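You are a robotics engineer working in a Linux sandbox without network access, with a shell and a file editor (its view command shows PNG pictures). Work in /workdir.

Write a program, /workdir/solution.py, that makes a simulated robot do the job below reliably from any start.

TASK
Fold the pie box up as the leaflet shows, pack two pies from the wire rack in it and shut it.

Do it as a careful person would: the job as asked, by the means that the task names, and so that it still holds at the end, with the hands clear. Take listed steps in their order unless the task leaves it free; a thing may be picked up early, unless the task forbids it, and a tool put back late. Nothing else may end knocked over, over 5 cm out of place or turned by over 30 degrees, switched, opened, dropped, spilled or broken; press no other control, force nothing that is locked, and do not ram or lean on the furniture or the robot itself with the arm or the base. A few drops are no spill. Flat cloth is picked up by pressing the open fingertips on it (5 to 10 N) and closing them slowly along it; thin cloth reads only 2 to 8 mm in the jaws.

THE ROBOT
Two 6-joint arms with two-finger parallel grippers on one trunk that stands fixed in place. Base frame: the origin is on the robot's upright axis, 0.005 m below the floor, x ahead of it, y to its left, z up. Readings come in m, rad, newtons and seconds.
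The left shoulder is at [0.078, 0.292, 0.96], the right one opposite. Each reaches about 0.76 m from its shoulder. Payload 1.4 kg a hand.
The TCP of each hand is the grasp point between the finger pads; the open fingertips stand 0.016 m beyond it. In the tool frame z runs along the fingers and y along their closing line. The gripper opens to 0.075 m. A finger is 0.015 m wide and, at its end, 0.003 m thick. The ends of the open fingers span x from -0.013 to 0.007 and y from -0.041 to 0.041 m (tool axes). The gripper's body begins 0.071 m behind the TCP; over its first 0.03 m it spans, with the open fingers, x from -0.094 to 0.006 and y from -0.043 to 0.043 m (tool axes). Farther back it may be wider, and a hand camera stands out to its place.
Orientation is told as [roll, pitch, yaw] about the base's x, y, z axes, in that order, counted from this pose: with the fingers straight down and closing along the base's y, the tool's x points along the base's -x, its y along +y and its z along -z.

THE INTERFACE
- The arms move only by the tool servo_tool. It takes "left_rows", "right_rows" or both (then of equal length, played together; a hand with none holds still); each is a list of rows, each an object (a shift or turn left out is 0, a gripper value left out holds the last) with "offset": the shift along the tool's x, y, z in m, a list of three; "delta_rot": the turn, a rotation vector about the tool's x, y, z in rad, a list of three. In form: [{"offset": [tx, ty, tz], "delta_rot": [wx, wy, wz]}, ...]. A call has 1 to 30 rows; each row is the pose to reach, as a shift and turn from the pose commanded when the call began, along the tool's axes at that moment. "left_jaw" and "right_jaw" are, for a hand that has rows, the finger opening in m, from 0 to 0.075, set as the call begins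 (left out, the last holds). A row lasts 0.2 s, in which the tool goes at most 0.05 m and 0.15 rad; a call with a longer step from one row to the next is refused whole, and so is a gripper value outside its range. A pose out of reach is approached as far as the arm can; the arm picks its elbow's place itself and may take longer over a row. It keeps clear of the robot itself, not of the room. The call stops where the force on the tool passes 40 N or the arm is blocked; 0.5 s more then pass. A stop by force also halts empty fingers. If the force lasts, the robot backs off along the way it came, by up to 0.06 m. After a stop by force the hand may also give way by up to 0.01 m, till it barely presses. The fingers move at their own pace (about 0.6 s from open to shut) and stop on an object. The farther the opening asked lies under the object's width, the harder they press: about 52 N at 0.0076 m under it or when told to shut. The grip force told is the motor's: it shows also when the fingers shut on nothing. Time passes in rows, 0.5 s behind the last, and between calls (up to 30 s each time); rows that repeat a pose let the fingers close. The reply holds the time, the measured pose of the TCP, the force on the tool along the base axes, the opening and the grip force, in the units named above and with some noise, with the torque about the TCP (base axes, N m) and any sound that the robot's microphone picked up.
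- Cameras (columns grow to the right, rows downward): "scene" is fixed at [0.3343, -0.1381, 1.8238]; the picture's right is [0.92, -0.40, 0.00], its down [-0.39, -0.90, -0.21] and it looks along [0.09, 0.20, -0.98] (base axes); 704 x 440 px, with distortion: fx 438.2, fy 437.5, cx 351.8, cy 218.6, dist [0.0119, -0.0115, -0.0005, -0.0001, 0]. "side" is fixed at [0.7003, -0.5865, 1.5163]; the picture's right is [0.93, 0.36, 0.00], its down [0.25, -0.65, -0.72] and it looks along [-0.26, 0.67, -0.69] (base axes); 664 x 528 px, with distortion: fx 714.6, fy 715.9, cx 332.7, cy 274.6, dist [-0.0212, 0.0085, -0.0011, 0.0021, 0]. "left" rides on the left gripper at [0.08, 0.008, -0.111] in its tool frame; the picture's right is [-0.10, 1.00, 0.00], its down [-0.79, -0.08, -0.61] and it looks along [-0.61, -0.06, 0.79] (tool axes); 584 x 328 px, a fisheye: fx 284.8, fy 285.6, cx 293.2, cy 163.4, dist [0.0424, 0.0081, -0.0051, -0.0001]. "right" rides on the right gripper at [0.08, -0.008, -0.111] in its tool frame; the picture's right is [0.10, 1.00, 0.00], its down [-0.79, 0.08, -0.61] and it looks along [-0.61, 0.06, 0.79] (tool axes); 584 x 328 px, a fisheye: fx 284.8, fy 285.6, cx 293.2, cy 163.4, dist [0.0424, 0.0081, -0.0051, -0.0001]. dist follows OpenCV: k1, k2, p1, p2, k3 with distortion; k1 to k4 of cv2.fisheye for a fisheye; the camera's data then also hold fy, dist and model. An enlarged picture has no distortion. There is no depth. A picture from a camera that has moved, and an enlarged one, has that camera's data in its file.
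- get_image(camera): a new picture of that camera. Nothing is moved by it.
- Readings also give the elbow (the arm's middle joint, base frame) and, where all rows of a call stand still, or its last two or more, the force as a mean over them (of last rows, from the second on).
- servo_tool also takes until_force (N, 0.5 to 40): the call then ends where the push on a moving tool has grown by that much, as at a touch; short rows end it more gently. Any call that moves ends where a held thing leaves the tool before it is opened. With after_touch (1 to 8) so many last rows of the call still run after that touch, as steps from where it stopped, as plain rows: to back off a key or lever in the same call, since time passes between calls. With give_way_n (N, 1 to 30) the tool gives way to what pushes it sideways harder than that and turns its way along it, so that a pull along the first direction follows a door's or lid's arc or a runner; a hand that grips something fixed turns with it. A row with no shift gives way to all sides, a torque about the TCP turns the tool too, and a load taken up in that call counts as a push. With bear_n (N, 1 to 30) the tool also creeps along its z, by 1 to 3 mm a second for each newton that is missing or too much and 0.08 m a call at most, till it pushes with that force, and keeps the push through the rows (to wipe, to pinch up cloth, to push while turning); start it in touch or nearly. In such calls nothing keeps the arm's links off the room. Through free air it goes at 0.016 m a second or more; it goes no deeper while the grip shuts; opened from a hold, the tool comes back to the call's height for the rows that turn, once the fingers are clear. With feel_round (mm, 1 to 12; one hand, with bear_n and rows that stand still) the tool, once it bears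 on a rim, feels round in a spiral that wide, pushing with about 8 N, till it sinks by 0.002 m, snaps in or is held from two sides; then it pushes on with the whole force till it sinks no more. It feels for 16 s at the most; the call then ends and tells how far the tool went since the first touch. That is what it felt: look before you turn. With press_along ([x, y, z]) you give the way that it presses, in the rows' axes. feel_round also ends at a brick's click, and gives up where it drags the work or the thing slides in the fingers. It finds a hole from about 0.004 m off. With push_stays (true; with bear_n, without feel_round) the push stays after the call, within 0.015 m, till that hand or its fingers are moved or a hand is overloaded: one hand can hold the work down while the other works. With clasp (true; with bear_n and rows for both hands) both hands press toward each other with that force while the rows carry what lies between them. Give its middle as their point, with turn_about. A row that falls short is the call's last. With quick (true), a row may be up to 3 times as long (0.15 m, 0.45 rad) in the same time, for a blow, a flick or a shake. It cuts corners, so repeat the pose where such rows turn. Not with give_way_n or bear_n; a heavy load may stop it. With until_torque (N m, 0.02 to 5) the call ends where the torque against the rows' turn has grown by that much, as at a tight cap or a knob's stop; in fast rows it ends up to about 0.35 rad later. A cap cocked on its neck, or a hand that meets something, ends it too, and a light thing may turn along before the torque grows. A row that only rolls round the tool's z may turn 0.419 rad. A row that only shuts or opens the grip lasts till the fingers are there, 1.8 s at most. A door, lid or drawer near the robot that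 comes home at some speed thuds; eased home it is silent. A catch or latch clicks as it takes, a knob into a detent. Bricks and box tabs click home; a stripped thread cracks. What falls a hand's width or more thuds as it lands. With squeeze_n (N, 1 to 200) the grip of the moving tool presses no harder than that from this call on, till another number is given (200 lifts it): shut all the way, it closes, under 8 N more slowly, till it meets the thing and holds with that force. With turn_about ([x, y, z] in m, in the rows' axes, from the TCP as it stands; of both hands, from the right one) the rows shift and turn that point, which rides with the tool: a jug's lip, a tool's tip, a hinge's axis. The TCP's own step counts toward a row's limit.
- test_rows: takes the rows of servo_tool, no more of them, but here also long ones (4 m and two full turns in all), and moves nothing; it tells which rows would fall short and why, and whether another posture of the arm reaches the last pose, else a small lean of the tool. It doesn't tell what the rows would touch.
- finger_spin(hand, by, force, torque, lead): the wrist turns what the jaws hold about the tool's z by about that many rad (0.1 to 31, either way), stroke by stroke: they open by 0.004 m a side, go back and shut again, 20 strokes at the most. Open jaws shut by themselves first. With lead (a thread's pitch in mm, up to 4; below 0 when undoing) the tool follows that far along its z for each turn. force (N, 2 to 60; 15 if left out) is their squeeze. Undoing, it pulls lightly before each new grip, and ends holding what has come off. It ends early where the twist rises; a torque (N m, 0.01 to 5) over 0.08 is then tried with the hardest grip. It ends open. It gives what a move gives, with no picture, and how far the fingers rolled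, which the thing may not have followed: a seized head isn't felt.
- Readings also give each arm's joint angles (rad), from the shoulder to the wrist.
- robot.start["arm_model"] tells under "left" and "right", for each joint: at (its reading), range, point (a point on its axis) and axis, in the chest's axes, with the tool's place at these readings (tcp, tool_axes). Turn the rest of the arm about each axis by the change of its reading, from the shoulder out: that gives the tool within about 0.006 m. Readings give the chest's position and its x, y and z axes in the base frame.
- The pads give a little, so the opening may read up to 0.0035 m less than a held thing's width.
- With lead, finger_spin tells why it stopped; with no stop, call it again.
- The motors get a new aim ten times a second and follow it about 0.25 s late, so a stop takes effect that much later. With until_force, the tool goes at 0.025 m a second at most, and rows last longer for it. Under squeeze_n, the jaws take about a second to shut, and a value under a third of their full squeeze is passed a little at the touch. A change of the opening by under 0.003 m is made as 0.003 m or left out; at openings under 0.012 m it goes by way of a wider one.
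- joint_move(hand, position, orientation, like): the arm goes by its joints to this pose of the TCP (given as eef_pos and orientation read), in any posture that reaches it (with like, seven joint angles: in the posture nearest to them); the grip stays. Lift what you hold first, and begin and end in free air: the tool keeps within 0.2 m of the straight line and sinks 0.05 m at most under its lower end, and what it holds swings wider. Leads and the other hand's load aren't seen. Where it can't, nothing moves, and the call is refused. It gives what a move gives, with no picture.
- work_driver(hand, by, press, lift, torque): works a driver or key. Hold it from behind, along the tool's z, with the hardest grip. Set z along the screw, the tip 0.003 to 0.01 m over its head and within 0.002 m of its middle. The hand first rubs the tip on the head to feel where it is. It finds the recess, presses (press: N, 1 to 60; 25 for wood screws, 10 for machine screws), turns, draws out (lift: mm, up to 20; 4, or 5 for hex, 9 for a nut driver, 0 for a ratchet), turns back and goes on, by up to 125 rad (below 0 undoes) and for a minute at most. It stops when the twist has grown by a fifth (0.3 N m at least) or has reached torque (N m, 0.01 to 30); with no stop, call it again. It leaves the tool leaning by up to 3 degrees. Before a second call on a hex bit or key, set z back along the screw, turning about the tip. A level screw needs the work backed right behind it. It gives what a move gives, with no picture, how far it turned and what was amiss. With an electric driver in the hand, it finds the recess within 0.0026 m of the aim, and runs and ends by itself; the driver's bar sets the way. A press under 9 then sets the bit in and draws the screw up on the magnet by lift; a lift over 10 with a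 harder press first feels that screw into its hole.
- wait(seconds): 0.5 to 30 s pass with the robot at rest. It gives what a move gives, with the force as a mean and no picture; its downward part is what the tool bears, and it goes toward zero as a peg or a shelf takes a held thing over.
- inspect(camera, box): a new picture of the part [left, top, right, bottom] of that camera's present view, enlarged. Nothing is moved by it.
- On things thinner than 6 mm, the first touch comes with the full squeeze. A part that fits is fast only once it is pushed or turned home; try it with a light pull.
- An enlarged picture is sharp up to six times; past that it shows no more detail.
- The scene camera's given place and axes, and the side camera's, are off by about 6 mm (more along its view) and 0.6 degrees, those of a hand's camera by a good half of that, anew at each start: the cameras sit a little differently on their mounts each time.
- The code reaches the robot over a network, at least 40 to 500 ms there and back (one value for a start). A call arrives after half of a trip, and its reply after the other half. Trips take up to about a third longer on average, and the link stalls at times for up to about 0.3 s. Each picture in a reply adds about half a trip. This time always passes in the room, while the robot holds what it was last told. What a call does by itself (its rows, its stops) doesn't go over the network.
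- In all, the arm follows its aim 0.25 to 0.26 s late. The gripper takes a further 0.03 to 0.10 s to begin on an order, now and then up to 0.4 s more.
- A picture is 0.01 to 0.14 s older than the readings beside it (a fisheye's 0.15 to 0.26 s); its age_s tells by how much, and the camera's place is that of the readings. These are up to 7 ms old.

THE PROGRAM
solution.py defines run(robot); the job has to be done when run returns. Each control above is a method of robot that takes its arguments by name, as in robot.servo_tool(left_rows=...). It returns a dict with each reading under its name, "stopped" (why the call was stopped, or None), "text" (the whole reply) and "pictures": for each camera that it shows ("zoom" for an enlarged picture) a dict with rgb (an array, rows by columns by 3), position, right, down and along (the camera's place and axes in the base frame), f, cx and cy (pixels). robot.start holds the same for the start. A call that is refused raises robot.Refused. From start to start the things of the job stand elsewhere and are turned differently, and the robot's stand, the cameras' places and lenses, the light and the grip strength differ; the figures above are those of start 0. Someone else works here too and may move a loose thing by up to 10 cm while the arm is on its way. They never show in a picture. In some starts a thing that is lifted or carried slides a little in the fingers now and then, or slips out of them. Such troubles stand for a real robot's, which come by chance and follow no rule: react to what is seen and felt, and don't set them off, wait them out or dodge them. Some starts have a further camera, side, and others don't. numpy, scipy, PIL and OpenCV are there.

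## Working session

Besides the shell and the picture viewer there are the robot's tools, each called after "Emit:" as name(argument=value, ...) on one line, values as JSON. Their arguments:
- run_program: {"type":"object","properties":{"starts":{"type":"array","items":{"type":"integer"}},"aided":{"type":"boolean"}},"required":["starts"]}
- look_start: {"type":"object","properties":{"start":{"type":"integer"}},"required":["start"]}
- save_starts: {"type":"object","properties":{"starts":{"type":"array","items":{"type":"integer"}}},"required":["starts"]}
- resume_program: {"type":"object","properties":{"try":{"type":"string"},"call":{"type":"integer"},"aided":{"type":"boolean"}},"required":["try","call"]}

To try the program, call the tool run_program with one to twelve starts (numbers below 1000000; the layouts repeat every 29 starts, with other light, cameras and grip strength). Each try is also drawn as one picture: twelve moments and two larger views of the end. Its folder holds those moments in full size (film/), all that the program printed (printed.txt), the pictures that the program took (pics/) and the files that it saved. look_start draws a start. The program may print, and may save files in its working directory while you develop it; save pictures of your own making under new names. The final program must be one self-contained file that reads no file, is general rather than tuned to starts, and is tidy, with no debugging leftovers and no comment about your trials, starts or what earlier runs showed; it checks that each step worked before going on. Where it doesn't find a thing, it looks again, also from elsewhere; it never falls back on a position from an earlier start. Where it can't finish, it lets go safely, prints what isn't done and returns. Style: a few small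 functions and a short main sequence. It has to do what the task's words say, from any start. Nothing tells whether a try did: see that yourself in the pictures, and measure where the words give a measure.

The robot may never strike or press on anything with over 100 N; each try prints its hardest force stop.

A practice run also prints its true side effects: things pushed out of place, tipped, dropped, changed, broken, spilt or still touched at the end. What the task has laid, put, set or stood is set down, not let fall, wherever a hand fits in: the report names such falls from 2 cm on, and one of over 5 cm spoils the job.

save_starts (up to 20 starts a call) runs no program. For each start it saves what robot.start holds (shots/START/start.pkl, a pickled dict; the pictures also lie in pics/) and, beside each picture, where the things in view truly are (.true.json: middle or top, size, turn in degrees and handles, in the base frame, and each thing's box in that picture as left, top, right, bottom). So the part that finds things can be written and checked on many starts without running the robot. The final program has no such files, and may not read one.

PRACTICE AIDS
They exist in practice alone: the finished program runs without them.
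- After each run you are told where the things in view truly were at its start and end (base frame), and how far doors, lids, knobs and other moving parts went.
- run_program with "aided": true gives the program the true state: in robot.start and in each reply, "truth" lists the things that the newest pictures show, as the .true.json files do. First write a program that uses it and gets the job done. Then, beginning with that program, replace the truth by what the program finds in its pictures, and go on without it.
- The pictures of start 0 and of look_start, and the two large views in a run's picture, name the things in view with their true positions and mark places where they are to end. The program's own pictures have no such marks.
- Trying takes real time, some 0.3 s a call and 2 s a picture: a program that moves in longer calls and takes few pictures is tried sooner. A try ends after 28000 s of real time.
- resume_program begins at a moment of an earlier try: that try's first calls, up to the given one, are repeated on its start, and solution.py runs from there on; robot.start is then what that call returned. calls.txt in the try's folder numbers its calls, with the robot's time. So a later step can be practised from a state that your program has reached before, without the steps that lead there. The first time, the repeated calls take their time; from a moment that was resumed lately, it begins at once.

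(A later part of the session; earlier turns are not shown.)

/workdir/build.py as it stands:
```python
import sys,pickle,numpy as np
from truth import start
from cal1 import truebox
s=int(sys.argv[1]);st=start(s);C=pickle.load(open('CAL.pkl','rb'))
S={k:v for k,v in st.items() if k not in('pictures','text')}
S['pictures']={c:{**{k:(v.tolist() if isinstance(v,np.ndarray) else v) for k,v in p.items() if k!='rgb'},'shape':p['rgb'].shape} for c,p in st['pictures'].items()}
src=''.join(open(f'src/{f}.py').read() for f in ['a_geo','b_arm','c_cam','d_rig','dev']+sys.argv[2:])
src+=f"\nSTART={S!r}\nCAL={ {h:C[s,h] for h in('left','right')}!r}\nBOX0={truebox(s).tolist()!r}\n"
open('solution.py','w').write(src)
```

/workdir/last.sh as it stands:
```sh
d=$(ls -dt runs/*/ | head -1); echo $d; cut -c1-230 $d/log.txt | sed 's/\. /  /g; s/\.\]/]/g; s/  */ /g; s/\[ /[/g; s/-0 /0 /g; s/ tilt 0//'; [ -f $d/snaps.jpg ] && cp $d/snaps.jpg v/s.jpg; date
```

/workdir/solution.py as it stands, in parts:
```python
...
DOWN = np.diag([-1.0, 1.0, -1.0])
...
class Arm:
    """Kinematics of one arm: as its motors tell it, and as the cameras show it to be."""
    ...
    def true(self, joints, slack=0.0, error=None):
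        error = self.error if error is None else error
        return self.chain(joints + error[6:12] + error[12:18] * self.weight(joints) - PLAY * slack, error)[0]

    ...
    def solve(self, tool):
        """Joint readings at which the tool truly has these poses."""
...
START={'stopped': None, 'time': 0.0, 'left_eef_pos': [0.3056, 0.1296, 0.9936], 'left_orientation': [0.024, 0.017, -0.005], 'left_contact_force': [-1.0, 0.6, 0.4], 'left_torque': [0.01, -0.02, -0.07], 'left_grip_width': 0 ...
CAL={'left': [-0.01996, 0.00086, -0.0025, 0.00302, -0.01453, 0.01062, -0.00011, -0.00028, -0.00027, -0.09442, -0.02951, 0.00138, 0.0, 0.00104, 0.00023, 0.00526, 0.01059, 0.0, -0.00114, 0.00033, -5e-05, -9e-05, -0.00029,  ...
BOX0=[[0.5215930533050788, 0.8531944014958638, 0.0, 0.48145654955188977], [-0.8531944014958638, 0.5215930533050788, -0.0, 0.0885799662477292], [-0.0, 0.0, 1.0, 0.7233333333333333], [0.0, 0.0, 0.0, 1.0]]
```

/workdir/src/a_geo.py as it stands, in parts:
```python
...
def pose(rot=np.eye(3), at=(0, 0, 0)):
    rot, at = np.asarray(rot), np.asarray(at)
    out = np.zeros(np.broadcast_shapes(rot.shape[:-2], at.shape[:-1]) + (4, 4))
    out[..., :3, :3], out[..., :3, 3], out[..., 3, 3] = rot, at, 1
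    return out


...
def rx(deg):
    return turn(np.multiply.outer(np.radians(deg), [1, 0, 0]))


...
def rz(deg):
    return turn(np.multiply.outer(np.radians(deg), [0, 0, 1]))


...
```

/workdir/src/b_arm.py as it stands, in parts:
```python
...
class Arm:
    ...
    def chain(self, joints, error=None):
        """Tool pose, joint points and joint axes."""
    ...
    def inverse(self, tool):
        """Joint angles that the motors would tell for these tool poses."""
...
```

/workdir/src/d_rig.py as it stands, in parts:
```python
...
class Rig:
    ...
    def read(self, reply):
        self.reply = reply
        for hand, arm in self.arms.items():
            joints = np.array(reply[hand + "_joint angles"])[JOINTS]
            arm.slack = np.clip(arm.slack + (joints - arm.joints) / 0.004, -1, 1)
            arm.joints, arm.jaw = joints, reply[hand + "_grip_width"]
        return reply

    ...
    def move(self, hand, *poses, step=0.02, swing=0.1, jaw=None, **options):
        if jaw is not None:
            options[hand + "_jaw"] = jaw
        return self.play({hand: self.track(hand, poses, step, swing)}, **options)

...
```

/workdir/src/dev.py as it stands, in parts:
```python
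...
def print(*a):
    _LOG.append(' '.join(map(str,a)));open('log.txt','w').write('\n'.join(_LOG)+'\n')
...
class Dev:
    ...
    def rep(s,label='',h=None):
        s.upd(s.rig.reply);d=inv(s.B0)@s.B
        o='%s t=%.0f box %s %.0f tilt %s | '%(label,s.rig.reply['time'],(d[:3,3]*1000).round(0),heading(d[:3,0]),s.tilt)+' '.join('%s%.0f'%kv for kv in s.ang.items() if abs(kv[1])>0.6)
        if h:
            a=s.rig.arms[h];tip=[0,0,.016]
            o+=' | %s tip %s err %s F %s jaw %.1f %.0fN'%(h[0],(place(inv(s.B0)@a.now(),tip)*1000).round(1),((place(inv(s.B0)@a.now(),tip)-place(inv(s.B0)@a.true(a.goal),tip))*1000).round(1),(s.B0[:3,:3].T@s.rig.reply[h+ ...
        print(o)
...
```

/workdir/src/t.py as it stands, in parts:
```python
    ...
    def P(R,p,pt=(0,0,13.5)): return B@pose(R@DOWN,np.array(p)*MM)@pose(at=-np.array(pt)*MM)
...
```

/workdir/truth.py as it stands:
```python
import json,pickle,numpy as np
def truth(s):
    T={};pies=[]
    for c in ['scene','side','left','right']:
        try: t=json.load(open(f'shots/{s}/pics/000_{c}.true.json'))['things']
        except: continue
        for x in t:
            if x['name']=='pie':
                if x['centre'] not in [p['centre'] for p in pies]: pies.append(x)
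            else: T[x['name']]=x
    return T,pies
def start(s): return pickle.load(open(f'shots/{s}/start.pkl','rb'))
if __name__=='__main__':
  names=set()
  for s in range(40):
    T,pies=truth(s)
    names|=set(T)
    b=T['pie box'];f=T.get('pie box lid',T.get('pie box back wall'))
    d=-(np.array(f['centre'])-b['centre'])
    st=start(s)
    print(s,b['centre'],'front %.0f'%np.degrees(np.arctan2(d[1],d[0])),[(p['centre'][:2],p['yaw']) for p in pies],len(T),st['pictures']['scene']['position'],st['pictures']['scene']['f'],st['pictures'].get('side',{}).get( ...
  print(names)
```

View /workdir/v/s.jpg

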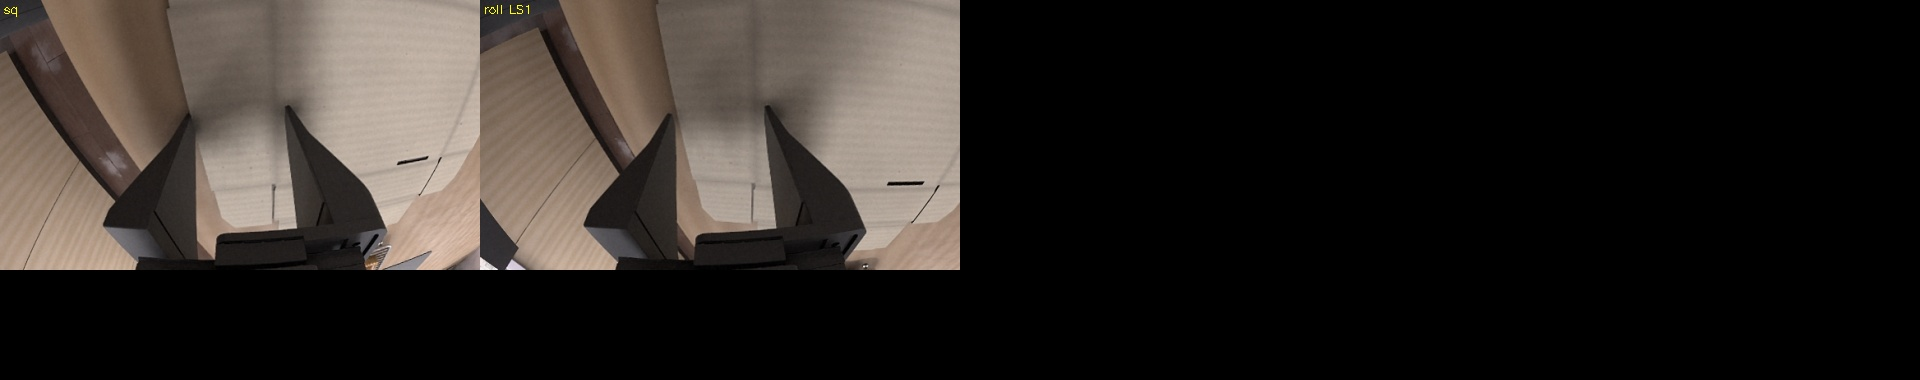

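```bash
cd /workdir; cat >> build.py <<'E'
# dry run
import os
G={};exec(src,G);G['Dev'].snap=lambda *a,**k:None;G['Dev'].rep=lambda *a,**k:None;G['print']=lambda *a:print(*a) if a and a[0]=='EXC' else None
class Mock:
    def __init__(m):
        m.start=st;m.A={h:G['Arm'](h,st) for h in('left','right')};m.r={k:v for k,v in st.items() if k!='pictures'};m.r['text']='time';m.n=0
    def servo_tool(m,**k):
        m.n+=1
        for h,a in m.A.items():
            if h+'_rows' in k:
                o=np.array([[0,0,0]]+[r['offset'] for r in k[h+'_rows']]);assert np.linalg.norm(np.diff(o,axis=0),axis=1).max()<0.05
                r=k[h+'_rows'][-1];a.order=a.inverse(a.chain(a.order)[0]@G['pose'](G['turn'](r.get('delta_rot',[0,0,0])),r['offset']))
                m.r[h+'_joint angles']=np.insert(a.order,2,0)
            if h+'_jaw' in k: m.r[h+'_grip_width']=k[h+'_jaw']
        return dict(m.r)
if not os.environ.get('NODRY'): m=Mock();G['run'](m);print('dry calls',m.n)
E
sed -i 's/^\[ -f/rm -f v\/s.jpg; [ -f/; s/; \[ -f/; rm -f v\/s.jpg; [ -f/' last.sh
python3 - <<'E'
s=open('src/t.py').read()
s=s.replace("    Y=104\n","""    rig.move(h,P(rx(0),(0,0,60)),P(rx(0),(0,0,10)),jaw=0.072)
    rig.move(h,P(rx(0),(0,0,-6)),step=0.003);dev.rep('down',h)
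    rig.move(h,P(rz(-10),(-70,-50,-6)),step=0.005,swing=0.02);dev.rep('drag',h)
    rig.move(h,P(rz(-10),(-70,-50,40)),step=0.005);dev.rep('up',h)
    B=dev.B if 'truth' in robot.start else B@pose(rz(-10),[-.07,-.05,0])
    dev.B0=B
    Y=104
""")
open('src/t.py','w').write(s)
E
python3 build.py 7 t
```

```text
EXC Trouble('out of reach [ 0.503  1.41   0.238  1.587  1.593 -0.532]') [('run', 326), ('main', 332), ('move', 273), ('track', 267)]
dry calls 0
```

```bash
cd /workdir; python3 - <<'E'
exec(open('solution.py').read())
import builtins;print=builtins.print
a=Arm('left',START);a.error=np.array(CAL['left']);print(a.error*1000)
T=np.array(BOX0)@pose(DOWN,[0,0,.0735]);print(T,a.inverse(T),a.solve(T),a.true(a.solve(T)))
C=pickle.load(open('CAL.pkl','rb'))
for k,v in C.items(): print(k,np.array(v[:6])*1000)
E
```

```text
[-19.96   0.86  -2.5    3.02 -14.53  10.62  -0.11  -0.28  -0.27 -94.42 -29.51   1.38   0.     1.04   0.23   5.26  10.59   0.    -1.14   0.33  -0.05  -0.09  -0.29   0.43  -2.1    0.91   0.54  -0.25
  -0.2    0.01  -0.06   0.14  -0.39   1.13  -0.54   7.12   6.87   4.45   3.15]
[[-0.522  0.853  0.     0.481]
 [ 0.853  0.522  0.     0.089]
 [ 0.     0.    -1.     0.797]
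 [ 0.     0.     0.     1.   ]] [ 0.511  1.136  0.81   1.196  1.571 -0.511] [ 0.503  1.41   0.238  1.587  1.593 -0.532] [[-0.52   0.854 -0.     0.48 ]
 [ 0.854  0.52   0.002  0.089]
 [ 0.002  0.001 -1.     0.8  ]
 [ 0.     0.     0.     1.   ]]
(7, 'left') [-19.96   0.86  -2.5    3.02 -14.53  10.62]
(7, 'right') [  8.81   0.78  -5.19  -2.52 -19.33  12.27]
(1, 'left') [  8.97  -0.75  -2.71  -0.85  -7.08 -10.47]
(1, 'right') [ 7.8   3.33 -0.78  1.04 -9.64  3.74]
(4, 'left') [ 2.67  1.14 -3.07 -0.63 -8.86  5.82]
(4, 'right') [  1.36  -2.04  -0.68  -5.71 -15.33   1.16]
```

```bash
cd /workdir; python3 - <<'E'
s=open('src/t.py').read()
s=s.replace("P(rx(0),(0,0,","P(rx(0),(-55,0,").replace("P(rz(-10),(-70,-50,","P(rz(-10),(-125,-40,")
open('src/t.py','w').write(s)
E
python3 build.py 7 t
```

```text
dry calls 28
```

Emit:
run_program(starts=[7], aided=true)

```text
start 7: the program ran to its end; ended at 12 s after 4 calls; force stops 0; side effects: none; picture: runs/012_start7/film.png
truly, at the start (base frame, m): pie box middle [0.481, 0.089, 0.723], turned 31.0 degrees; pie middle [0.607, -0.192, 0.749], turned -133.0 degrees; pie box inside top [0.481, 0.09, 0.725], turned 31.0 degrees; pie middle [0.671, -0.132, 0.75], turned -140.0 degrees; pie box left back ear middle [0.341, 0.113, 0.723], turned to 0.0 degrees (shut 90.0, open 0.0); pie box left lid wing middle [0.302, 0.198, 0.723], turned to 0.0 degrees (shut 90.0, open 0.0); pie box left side middle [0.39, 0.033, 0.723], turned to 0.0 degrees (shut 90.0, open 0.0); pie box back wall middle [0.432, 0.169, 0.723], turned to -0.0 degrees (shut 90.0, open 0.0); pie box lid middle [0.385, 0.246, 0.723], turned to 0.0 degrees (shut 90.0, open 0.0); pie box lid flap middle [0.341, 0.318, 0.723], turned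 to 0.0 degrees (shut 90.0, open 0.0); pie box left front ear middle [0.44, -0.048, 0.723], turned to -0.0 degrees (shut 90.0, open 0.0); pie box right lid wing middle [0.466, 0.298, 0.723], turned to 0.0 degrees (shut 90.0, open 0.0); pie box right back ear middle [0.524, 0.225, 0.723], turned to 0.0 degrees (shut 90.0, open 0.0); pie box front wall middle [0.531, 0.008, 0.723], turned to -0.0 degrees (shut 90.0, open 0.0); pie box right side middle [0.573, 0.144, 0.723], turned to -0.0 degrees (shut 90.0, open 0.0); pie box wall top middle [0.546, -0.017, 0.723], turned to -0.0 degrees (shut 90.0, open 0.0)
truly, at the end (base frame, m): pie box middle [0.441, 0.11, 0.723], turned 27.0 degrees; pie middle [0.607, -0.192, 0.749], turned -133.0 degrees; pie box inside top [0.44, 0.111, 0.725], turned 27.0 degrees; pie middle [0.671, -0.132, 0.75], turned -140.0 degrees; pie box back wall middle [0.397, 0.194, 0.723], turned to 0.0 degrees (shut 90.0, open 0.0); pie box left back ear middle [0.303, 0.144, 0.723], turned to 0.0 degrees (shut 90.0, open 0.0); pie box lid middle [0.356, 0.273, 0.723], turned to -0.0 degrees (shut 90.0, open 0.0); pie box left side middle [0.345, 0.061, 0.723], turned to 0.0 degrees (shut 90.0, open 0.0); pie box left lid wing middle [0.27, 0.232, 0.723], turned to 0.0 degrees (shut 90.0, open 0.0); pie box right back ear middle [0.493, 0.242, 0.723], turned to 0.0 degrees (shut 90.0, open 0.0); pie box right side middle [0.536, 0.159, 0.723], turned to 0.0 degrees (shut 90.0, open 0.0); pie box right lid wing middle [0.441, 0.32, 0.723], turned to 0.0 degrees (shut 90.0, open 0.0); pie box front wall middle [0.484, 0.025, 0.723], turned to -0.0 degrees (shut 90.0, open 0.0); pie box lid flap middle [0.318, 0.349, 0.723], turned to 0.0 degrees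 (shut 90.0, open 0.0); pie box left front ear middle [0.389, -0.024, 0.723], turned to 0.0 degrees (shut 90.0, open 0.0); pie box wall top middle [0.497, 0.0, 0.723], turned to 0.0 degrees (shut 90.0, open 0.0)
truly, parts that move: pie box left back ear turns from 90 (shut) to 0 (open) degrees: 0 at the start, 0 to 0 on the way, 0 at the end; pie box left lid wing turns from 90 (shut) to 0 (open) degrees: 0 at the start, 0 to 0 on the way, 0 at the end; pie box left side turns from 90 (shut) to 0 (open) degrees: 0 at the start, 0 to 0 on the way, 0 at the end; pie box back wall turns from 90 (shut) to 0 (open) degrees: -0 at the start, -0 to -0 on the way, 0 at the end; pie box lid turns from 90 (shut) to 0 (open) degrees: 0 at the start, 0 to 0 on the way, -0 at the end; pie box lid flap turns from 90 (shut) to 0 (open) degrees: 0 at the start, 0 to 0 on the way, 0 at the end; pie box left front ear turns from 90 (shut) to 0 (open) degrees: -0 at the start, -0 to -0 on the way, 0 at the end; pie box right lid wing turns from 90 (shut) to 0 (open) degrees: 0 at the start, 0 to 0 on the way, 0 at the end
```

```bash
cd /workdir; sh last.sh
```

```text
runs/012_start7/
down t=6 box [-1 0 0] 0 | | l tip [-54.2 -0.7 0.1] err [0.9 -0.7 8.6] F [-2 -2 6] jaw 72.0 0N
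drag t=10 box [-38 -23 0] -4 | | l tip [-109 -30.1 1.1] err [16.1 9.9 9.6] F [5 5 3] jaw 72.0 0N
up t=12 box [-39 -23 0] -4 | | l tip [-125.2 -40.4 36 ] err [-0.2 -0.4 -1.5] F [-3 -1 -3] jaw 72.0 0N
EXC Trouble('out of reach [0.347 1.489 0.079 1.682 1.585 -0.766]') [('run', 326), ('main', 339), ('move', 273), ('track', 267)]
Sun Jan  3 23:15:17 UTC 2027
```

View /workdir/v/s.jpg

```text
The path /workdir/v/s.jpg does not exist. Please provide a valid path.
```

```bash
cd /workdir && ls && for f in src/a_geo.py src/b_arm.py src/c_cam.py src/d_rig.py; do echo "=== $f"; cat $f; done
```

```text
CAL.pkl
build.py
cal1.pkl
cal1.py
cal2.py
cal3.py
cal4.py
last.sh
mont.py
pics
rect.py
runs
shots
solution.py
src
start0
truth.py
v
=== src/a_geo.py
import numpy as np
import cv2
from numpy.linalg import inv, norm
from scipy.spatial.transform import Rotation

MM = 0.001
HANDS = ("left", "right")
DOWN = np.diag([-1.0, 1.0, -1.0])


class Trouble(Exception):
    """A step could not be done."""


# ---------------------------------------------------------------- poses

def pose(rot=np.eye(3), at=(0, 0, 0)):
    rot, at = np.asarray(rot), np.asarray(at)
    out = np.zeros(np.broadcast_shapes(rot.shape[:-2], at.shape[:-1]) + (4, 4))
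    out[..., :3, :3], out[..., :3, 3], out[..., 3, 3] = rot, at, 1
    return out


def turn(vector):
    """Rotation matrices of rotation vectors."""
    vector = np.asarray(vector, float)
    angle = norm(vector, axis=-1)[..., None, None] + 1e-12
    x, y, z = np.moveaxis(vector, -1, 0)
    skew = np.stack([0 * x, -z, y, z, 0 * x, -x, -y, x, 0 * x], -1).reshape(x.shape + (3, 3)) / angle
    return np.eye(3) + np.sin(angle) * skew + (1 - np.cos(angle)) * skew @ skew


def rx(deg):
    return turn(np.multiply.outer(np.radians(deg), [1, 0, 0]))


def ry(deg):
    return turn(np.multiply.outer(np.radians(deg), [0, 1, 0]))


def rz(deg):
    return turn(np.multiply.outer(np.radians(deg), [0, 0, 1]))


def rotvec(rot):
    return Rotation.from_matrix(rot).as_rotvec()


def place(frame, points):
    """Points given in a frame, seen from its parent."""
    points = np.asarray(points, float)
    if points.ndim == 1:
        return frame[..., :3, :3] @ points + frame[..., :3, 3]
    return points @ np.swapaxes(frame[..., :3, :3], -1, -2) + frame[..., None, :3, 3]


def nudge(twist):
    return pose(turn(twist[3:]), twist[:3])


def unit(vector):
    return vector / (norm(vector, axis=-1, keepdims=True) + 1e-12)


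def heading(vector):
    return np.degrees(np.arctan2(vector[1], vector[0]))


def through(poses, step=0.02, swing=0.1):
    """Straight moves through the poses, cut into short steps."""
    out = [poses[0]]
    for a, b in zip(poses, poses[1:]):
        shift, spin = b[:3, 3] - a[:3, 3], rotvec(a[:3, :3].T @ b[:3, :3])
        count = int(max(norm(shift) / step, norm(spin) / swing) + 0.999) or 1
        part = np.arange(1, count + 1)[:, None] / count
        out.extend(pose(a[:3, :3] @ turn(part * spin), a[:3, 3] + part * shift))
    return np.array(out)


=== src/b_arm.py
# ---------------------------------------------------------------- arms

JOINTS = [0, 1, 3, 4, 5, 6]
SQUARE = np.radians([0, 0, 90, 90, 90, 0])
LAG_UP = np.array([4.0, 11.0, 6.0, 7.0, 9.5, 6.5]) * 1e-3      # how far friction holds a joint back, rad
LAG_DOWN = -np.array([4.0, 18.0, 7.0, 8.5, 9.5, 6.0]) * 1e-3
PLAY = np.array([3.0, 1.0, 0.0, 0.0, 1.2, 1.0]) * 1e-3         # gear play behind the encoders, rad
LINK_MASS = np.array([1.47, 0.98, 0.47, 0.4, 0.6])
# Unknowns of an arm: its mount (6), joint zeros (6), sag per N m (6), link shifts (15), camera mount (6).
ERROR_MEAN = np.r_[np.zeros(12), 0, 0.8, 0.3, 7, 3, 0, np.zeros(21)] * 1e-3
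ERROR_SPREAD = np.r_[[6] * 3, [10] * 3, 1, 1, 1, 45, 35, 35, 0.01, 0.3, 0.3, 4, 4, 0.01,
                     [0.9] * 15, [3.5] * 3, [4.5] * 3] * 1e-3


class Arm:
    """Kinematics of one arm: as its motors tell it, and as the cameras show it to be."""

    def __init__(self, hand, start):
        model, chest = start["arm_model"][hand], np.array(start["chest position"])
        self.hand = hand
        self.zero = np.array(model["at"])[JOINTS]
        self.limits = np.array(model["range"])[JOINTS].T
        self.points = np.array(model["point"])[JOINTS] + chest
        self.axes = unit(np.array(model["axis"])[JOINTS])
        self.tool = pose(turn(rotvec(np.array(model["tool_axes"]).T)), model["tcp"] + chest)
        self.lens = inv(self.tool) @ camera_pose(start["pictures"][hand])
        self.error = ERROR_MEAN.copy()
        self.joints = self.zero.copy()      # as read
        self.goal = self.zero.copy()        # as wanted
        self.order = self.zero.copy()       # as told to the motors
        self.slack = np.zeros(6)            # side of the gear play, -1 to 1
        self.jaw = start[hand + "_grip_width"]
        tool, pts, axes = self.chain(SQUARE)
        wrist = np.r_[pts[5, :2], pts[4, 2]]
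        self.wrist = place(inv(tool), wrist)
        self.foot = np.r_[pts[0, :2], pts[1, 2]]
        self.lengths = norm(np.diff([self.foot, *pts[1:4], wrist], axis=0), axis=1)
        self.crook = np.arcsin(unit(pts[3] - pts[2])[2])
        self.signs = np.sign([axes[0, 2], axes[4, 0], axes[5, 2]])

    def chain(self, joints, error=None):
        """Tool pose, joint points and joint axes."""
        frame = pose()
        if error is not None:
            frame = pose(at=self.foot) @ nudge(error[:6]) @ pose(at=-self.foot)
        spins = turn(self.axes * (joints - self.zero)[..., None])
        points, axes = [], []
        for i in range(6):
            if error is not None and i:
                frame = frame @ pose(at=error[15 + 3 * i:18 + 3 * i])
            spin = spins[..., i, :, :]
            frame = frame @ pose(spin, self.points[i] - spin @ self.points[i])
            points.append(place(frame, self.points[i]))
            axes.append(frame[..., :3, :3] @ self.axes[i])
        return frame @ self.tool, np.stack(points, -2), np.stack(axes, -2)

    def weight(self, joints):
        """Torque of the arm's own weight about each joint."""
        tool, points, axes = self.chain(joints)
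        ends = np.concatenate([points, tool[..., None, :3, 3]], -2)
        middles = (ends[..., 1:-1, :] + ends[..., 2:, :]) / 2
        carried = np.triu(np.ones((6, 5)), -1) * LINK_MASS
        moments = carried @ middles - carried.sum(1)[:, None] * points
        return (np.cross(moments, [0, 0, -9.81]) * axes).sum(-1)

    def true(self, joints, slack=0.0, error=None):
        error = self.error if error is None else error
        return self.chain(joints + error[6:12] + error[12:18] * self.weight(joints) - PLAY * slack, error)[0]

    def now(self):
        return self.true(self.joints, self.slack)

    def inverse(self, tool):
        """Joint angles that the motors would tell for these tool poses."""
        side, upper, fore, drop = self.lengths
        wrist = place(tool, self.wrist) - self.foot
        yaw = np.arctan2(wrist[..., 1], wrist[..., 0])
        rot = rz(-np.degrees(yaw)) @ tool[..., :3, :3] @ DOWN
        pitch = np.arctan2(rot[..., 0, 2], rot[..., 2, 2])
        roll = -np.arcsin(np.clip(rot[..., 1, 2], -1, 1))
        spin = np.arctan2(rot[..., 1, 0], rot[..., 1, 1])
        out = norm(wrist[..., :2], axis=-1) - side + drop * np.sin(pitch)
        up = wrist[..., 2] + drop * np.cos(pitch)
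        stretch = (out ** 2 + up ** 2 - upper ** 2 - fore ** 2) / (2 * upper * fore)
        bend = np.arccos(np.clip(stretch, -1, 1)) - np.maximum(stretch - 1, 0)
        lean = np.arctan2(out, up) - np.arctan2(fore * np.sin(bend), upper + fore * np.cos(bend))
        elbow = bend + self.crook
        return np.stack([self.signs[0] * yaw, lean, elbow, pitch + np.pi - lean - elbow,
                         np.pi / 2 + self.signs[1] * roll, self.signs[2] * spin], -1)

    def solve(self, tool):
        """Joint readings at which the tool truly has these poses."""
        ideal = self.inverse(tool)
        joints = ideal - self.error[6:12]
        for _ in range(3):
            joints[..., 2] = np.maximum(joints[..., 2], self.crook + 0.15)
            zeroed = self.chain(joints + self.error[6:12])[0]
            joints = self.inverse(tool @ inv(self.true(joints)) @ zeroed) - self.error[6:12]
        return joints

    def leeway(self, joints):
        """Least distance of the joints from their ends and from a straight elbow, rad."""
        ends = np.minimum(joints - self.limits[0], self.limits[1] - joints).min(-1)
        return np.minimum(ends, (joints[..., 2] - self.crook - 0.2) / 2)


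=== src/c_cam.py
# ---------------------------------------------------------------- cameras

def camera_pose(picture):
    axes = np.array([picture["right"], picture["down"], picture["along"]]).T
    return pose(turn(rotvec(axes)), picture["position"])


def pixels(picture, points):
    """Where points given in the camera's frame show in its picture."""
    x, y, z = np.moveaxis(points, -1, 0)
    k = picture.get("dist")
    if picture.get("model") == "fisheye":
        radius = np.hypot(x, y) + 1e-9
        angle = np.arctan2(radius, z)
        scale = angle * np.polyval([*k[::-1], 1], np.minimum(angle, 1.4) ** 2) / radius
        x, y = x * scale, y * scale
    else:
        x, y = x / np.maximum(z, 1e-3), y / np.maximum(z, 1e-3)
        if k is not None:
            r = np.minimum(x * x + y * y, 1.5)
            scale = np.polyval([k[4], k[1], k[0], 1], r)
            x, y = (x * scale + 2 * k[2] * x * y + k[3] * (r + 2 * x * x),
                    y * scale + 2 * k[3] * x * y + k[2] * (r + 2 * y * y))
    return np.stack([picture["cx"] + picture["f"] * x, picture["cy"] + picture.get("fy", picture["f"]) * y], -1)


def sample(image, spots):
    spots = np.clip(spots, -9999, 9999).astype(np.float32)
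    return cv2.remap(image, spots[..., 0], spots[..., 1], cv2.INTER_LINEAR,
                     borderMode=cv2.BORDER_CONSTANT, borderValue=(np.nan,) * 3)


=== src/d_rig.py
# ---------------------------------------------------------------- moving

class Rig:
    """The robot with its two arms."""

    def __init__(self, robot):
        self.robot = robot
        self.arms = {hand: Arm(hand, robot.start) for hand in HANDS}
        self.reply = robot.start

    def read(self, reply):
        self.reply = reply
        for hand, arm in self.arms.items():
            joints = np.array(reply[hand + "_joint angles"])[JOINTS]
            arm.slack = np.clip(arm.slack + (joints - arm.joints) / 0.004, -1, 1)
            arm.joints, arm.jaw = joints, reply[hand + "_grip_width"]
        return reply

    def play(self, tracks, **options):
        """Run joint tracks, a row for each entry, each joint led by as much as its friction holds it back."""
        count = max(map(len, tracks.values()))
        orders = {}
        for hand, track in tracks.items():
            arm = self.arms[hand]
            track = np.concatenate([track, np.repeat(track[-1:], count - len(track), 0)])
            lead, last, orders[hand] = np.clip(arm.order - arm.joints, LAG_DOWN, LAG_UP), arm.joints, []
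            for joints in track:
                moved = np.abs(joints - last) > 0.0015
                lead = np.where(moved, np.where(joints > last, LAG_UP, LAG_DOWN), lead)
                last = np.where(moved, joints, last)
                orders[hand].append(joints + lead)
            arm.goal = track[-1]
        for first in range(0, count, 30):
            for hand in tracks:
                arm, part = self.arms[hand], np.array(orders[hand][first:first + 30])
                steps = inv(arm.chain(arm.order)[0]) @ arm.chain(part)[0]
                options[hand + "_rows"] = [{"offset": s[:3, 3].tolist(), "delta_rot": rotvec(s[:3, :3]).tolist()}
                                           for s in steps]
                arm.order = part[-1]
            reply = self.read(self.robot.servo_tool(**options))
            note(reply)
            if reply["stopped"]:
                raise Trouble(reply["stopped"])
        return reply

    def track(self, hand, poses, step=0.02, swing=0.1):
        arm = self.arms[hand]
        track = arm.solve(through([arm.true(arm.goal), *poses], step, swing)[1:])
        if arm.leeway(track).min() < 0.02:
            raise Trouble("out of reach %s" % track[arm.leeway(track).argmin()])
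        return track

    def move(self, hand, *poses, step=0.02, swing=0.1, jaw=None, **options):
        if jaw is not None:
            options[hand + "_jaw"] = jaw
        return self.play({hand: self.track(hand, poses, step, swing)}, **options)

    def grip(self, hand, jaw, rows=3, **options):
        options[hand + "_jaw"] = jaw
        options[hand + "_rows"] = [{"offset": [0, 0, 0]}] * rows
        reply = self.read(self.robot.servo_tool(**options))
        note(reply)
        return reply
```

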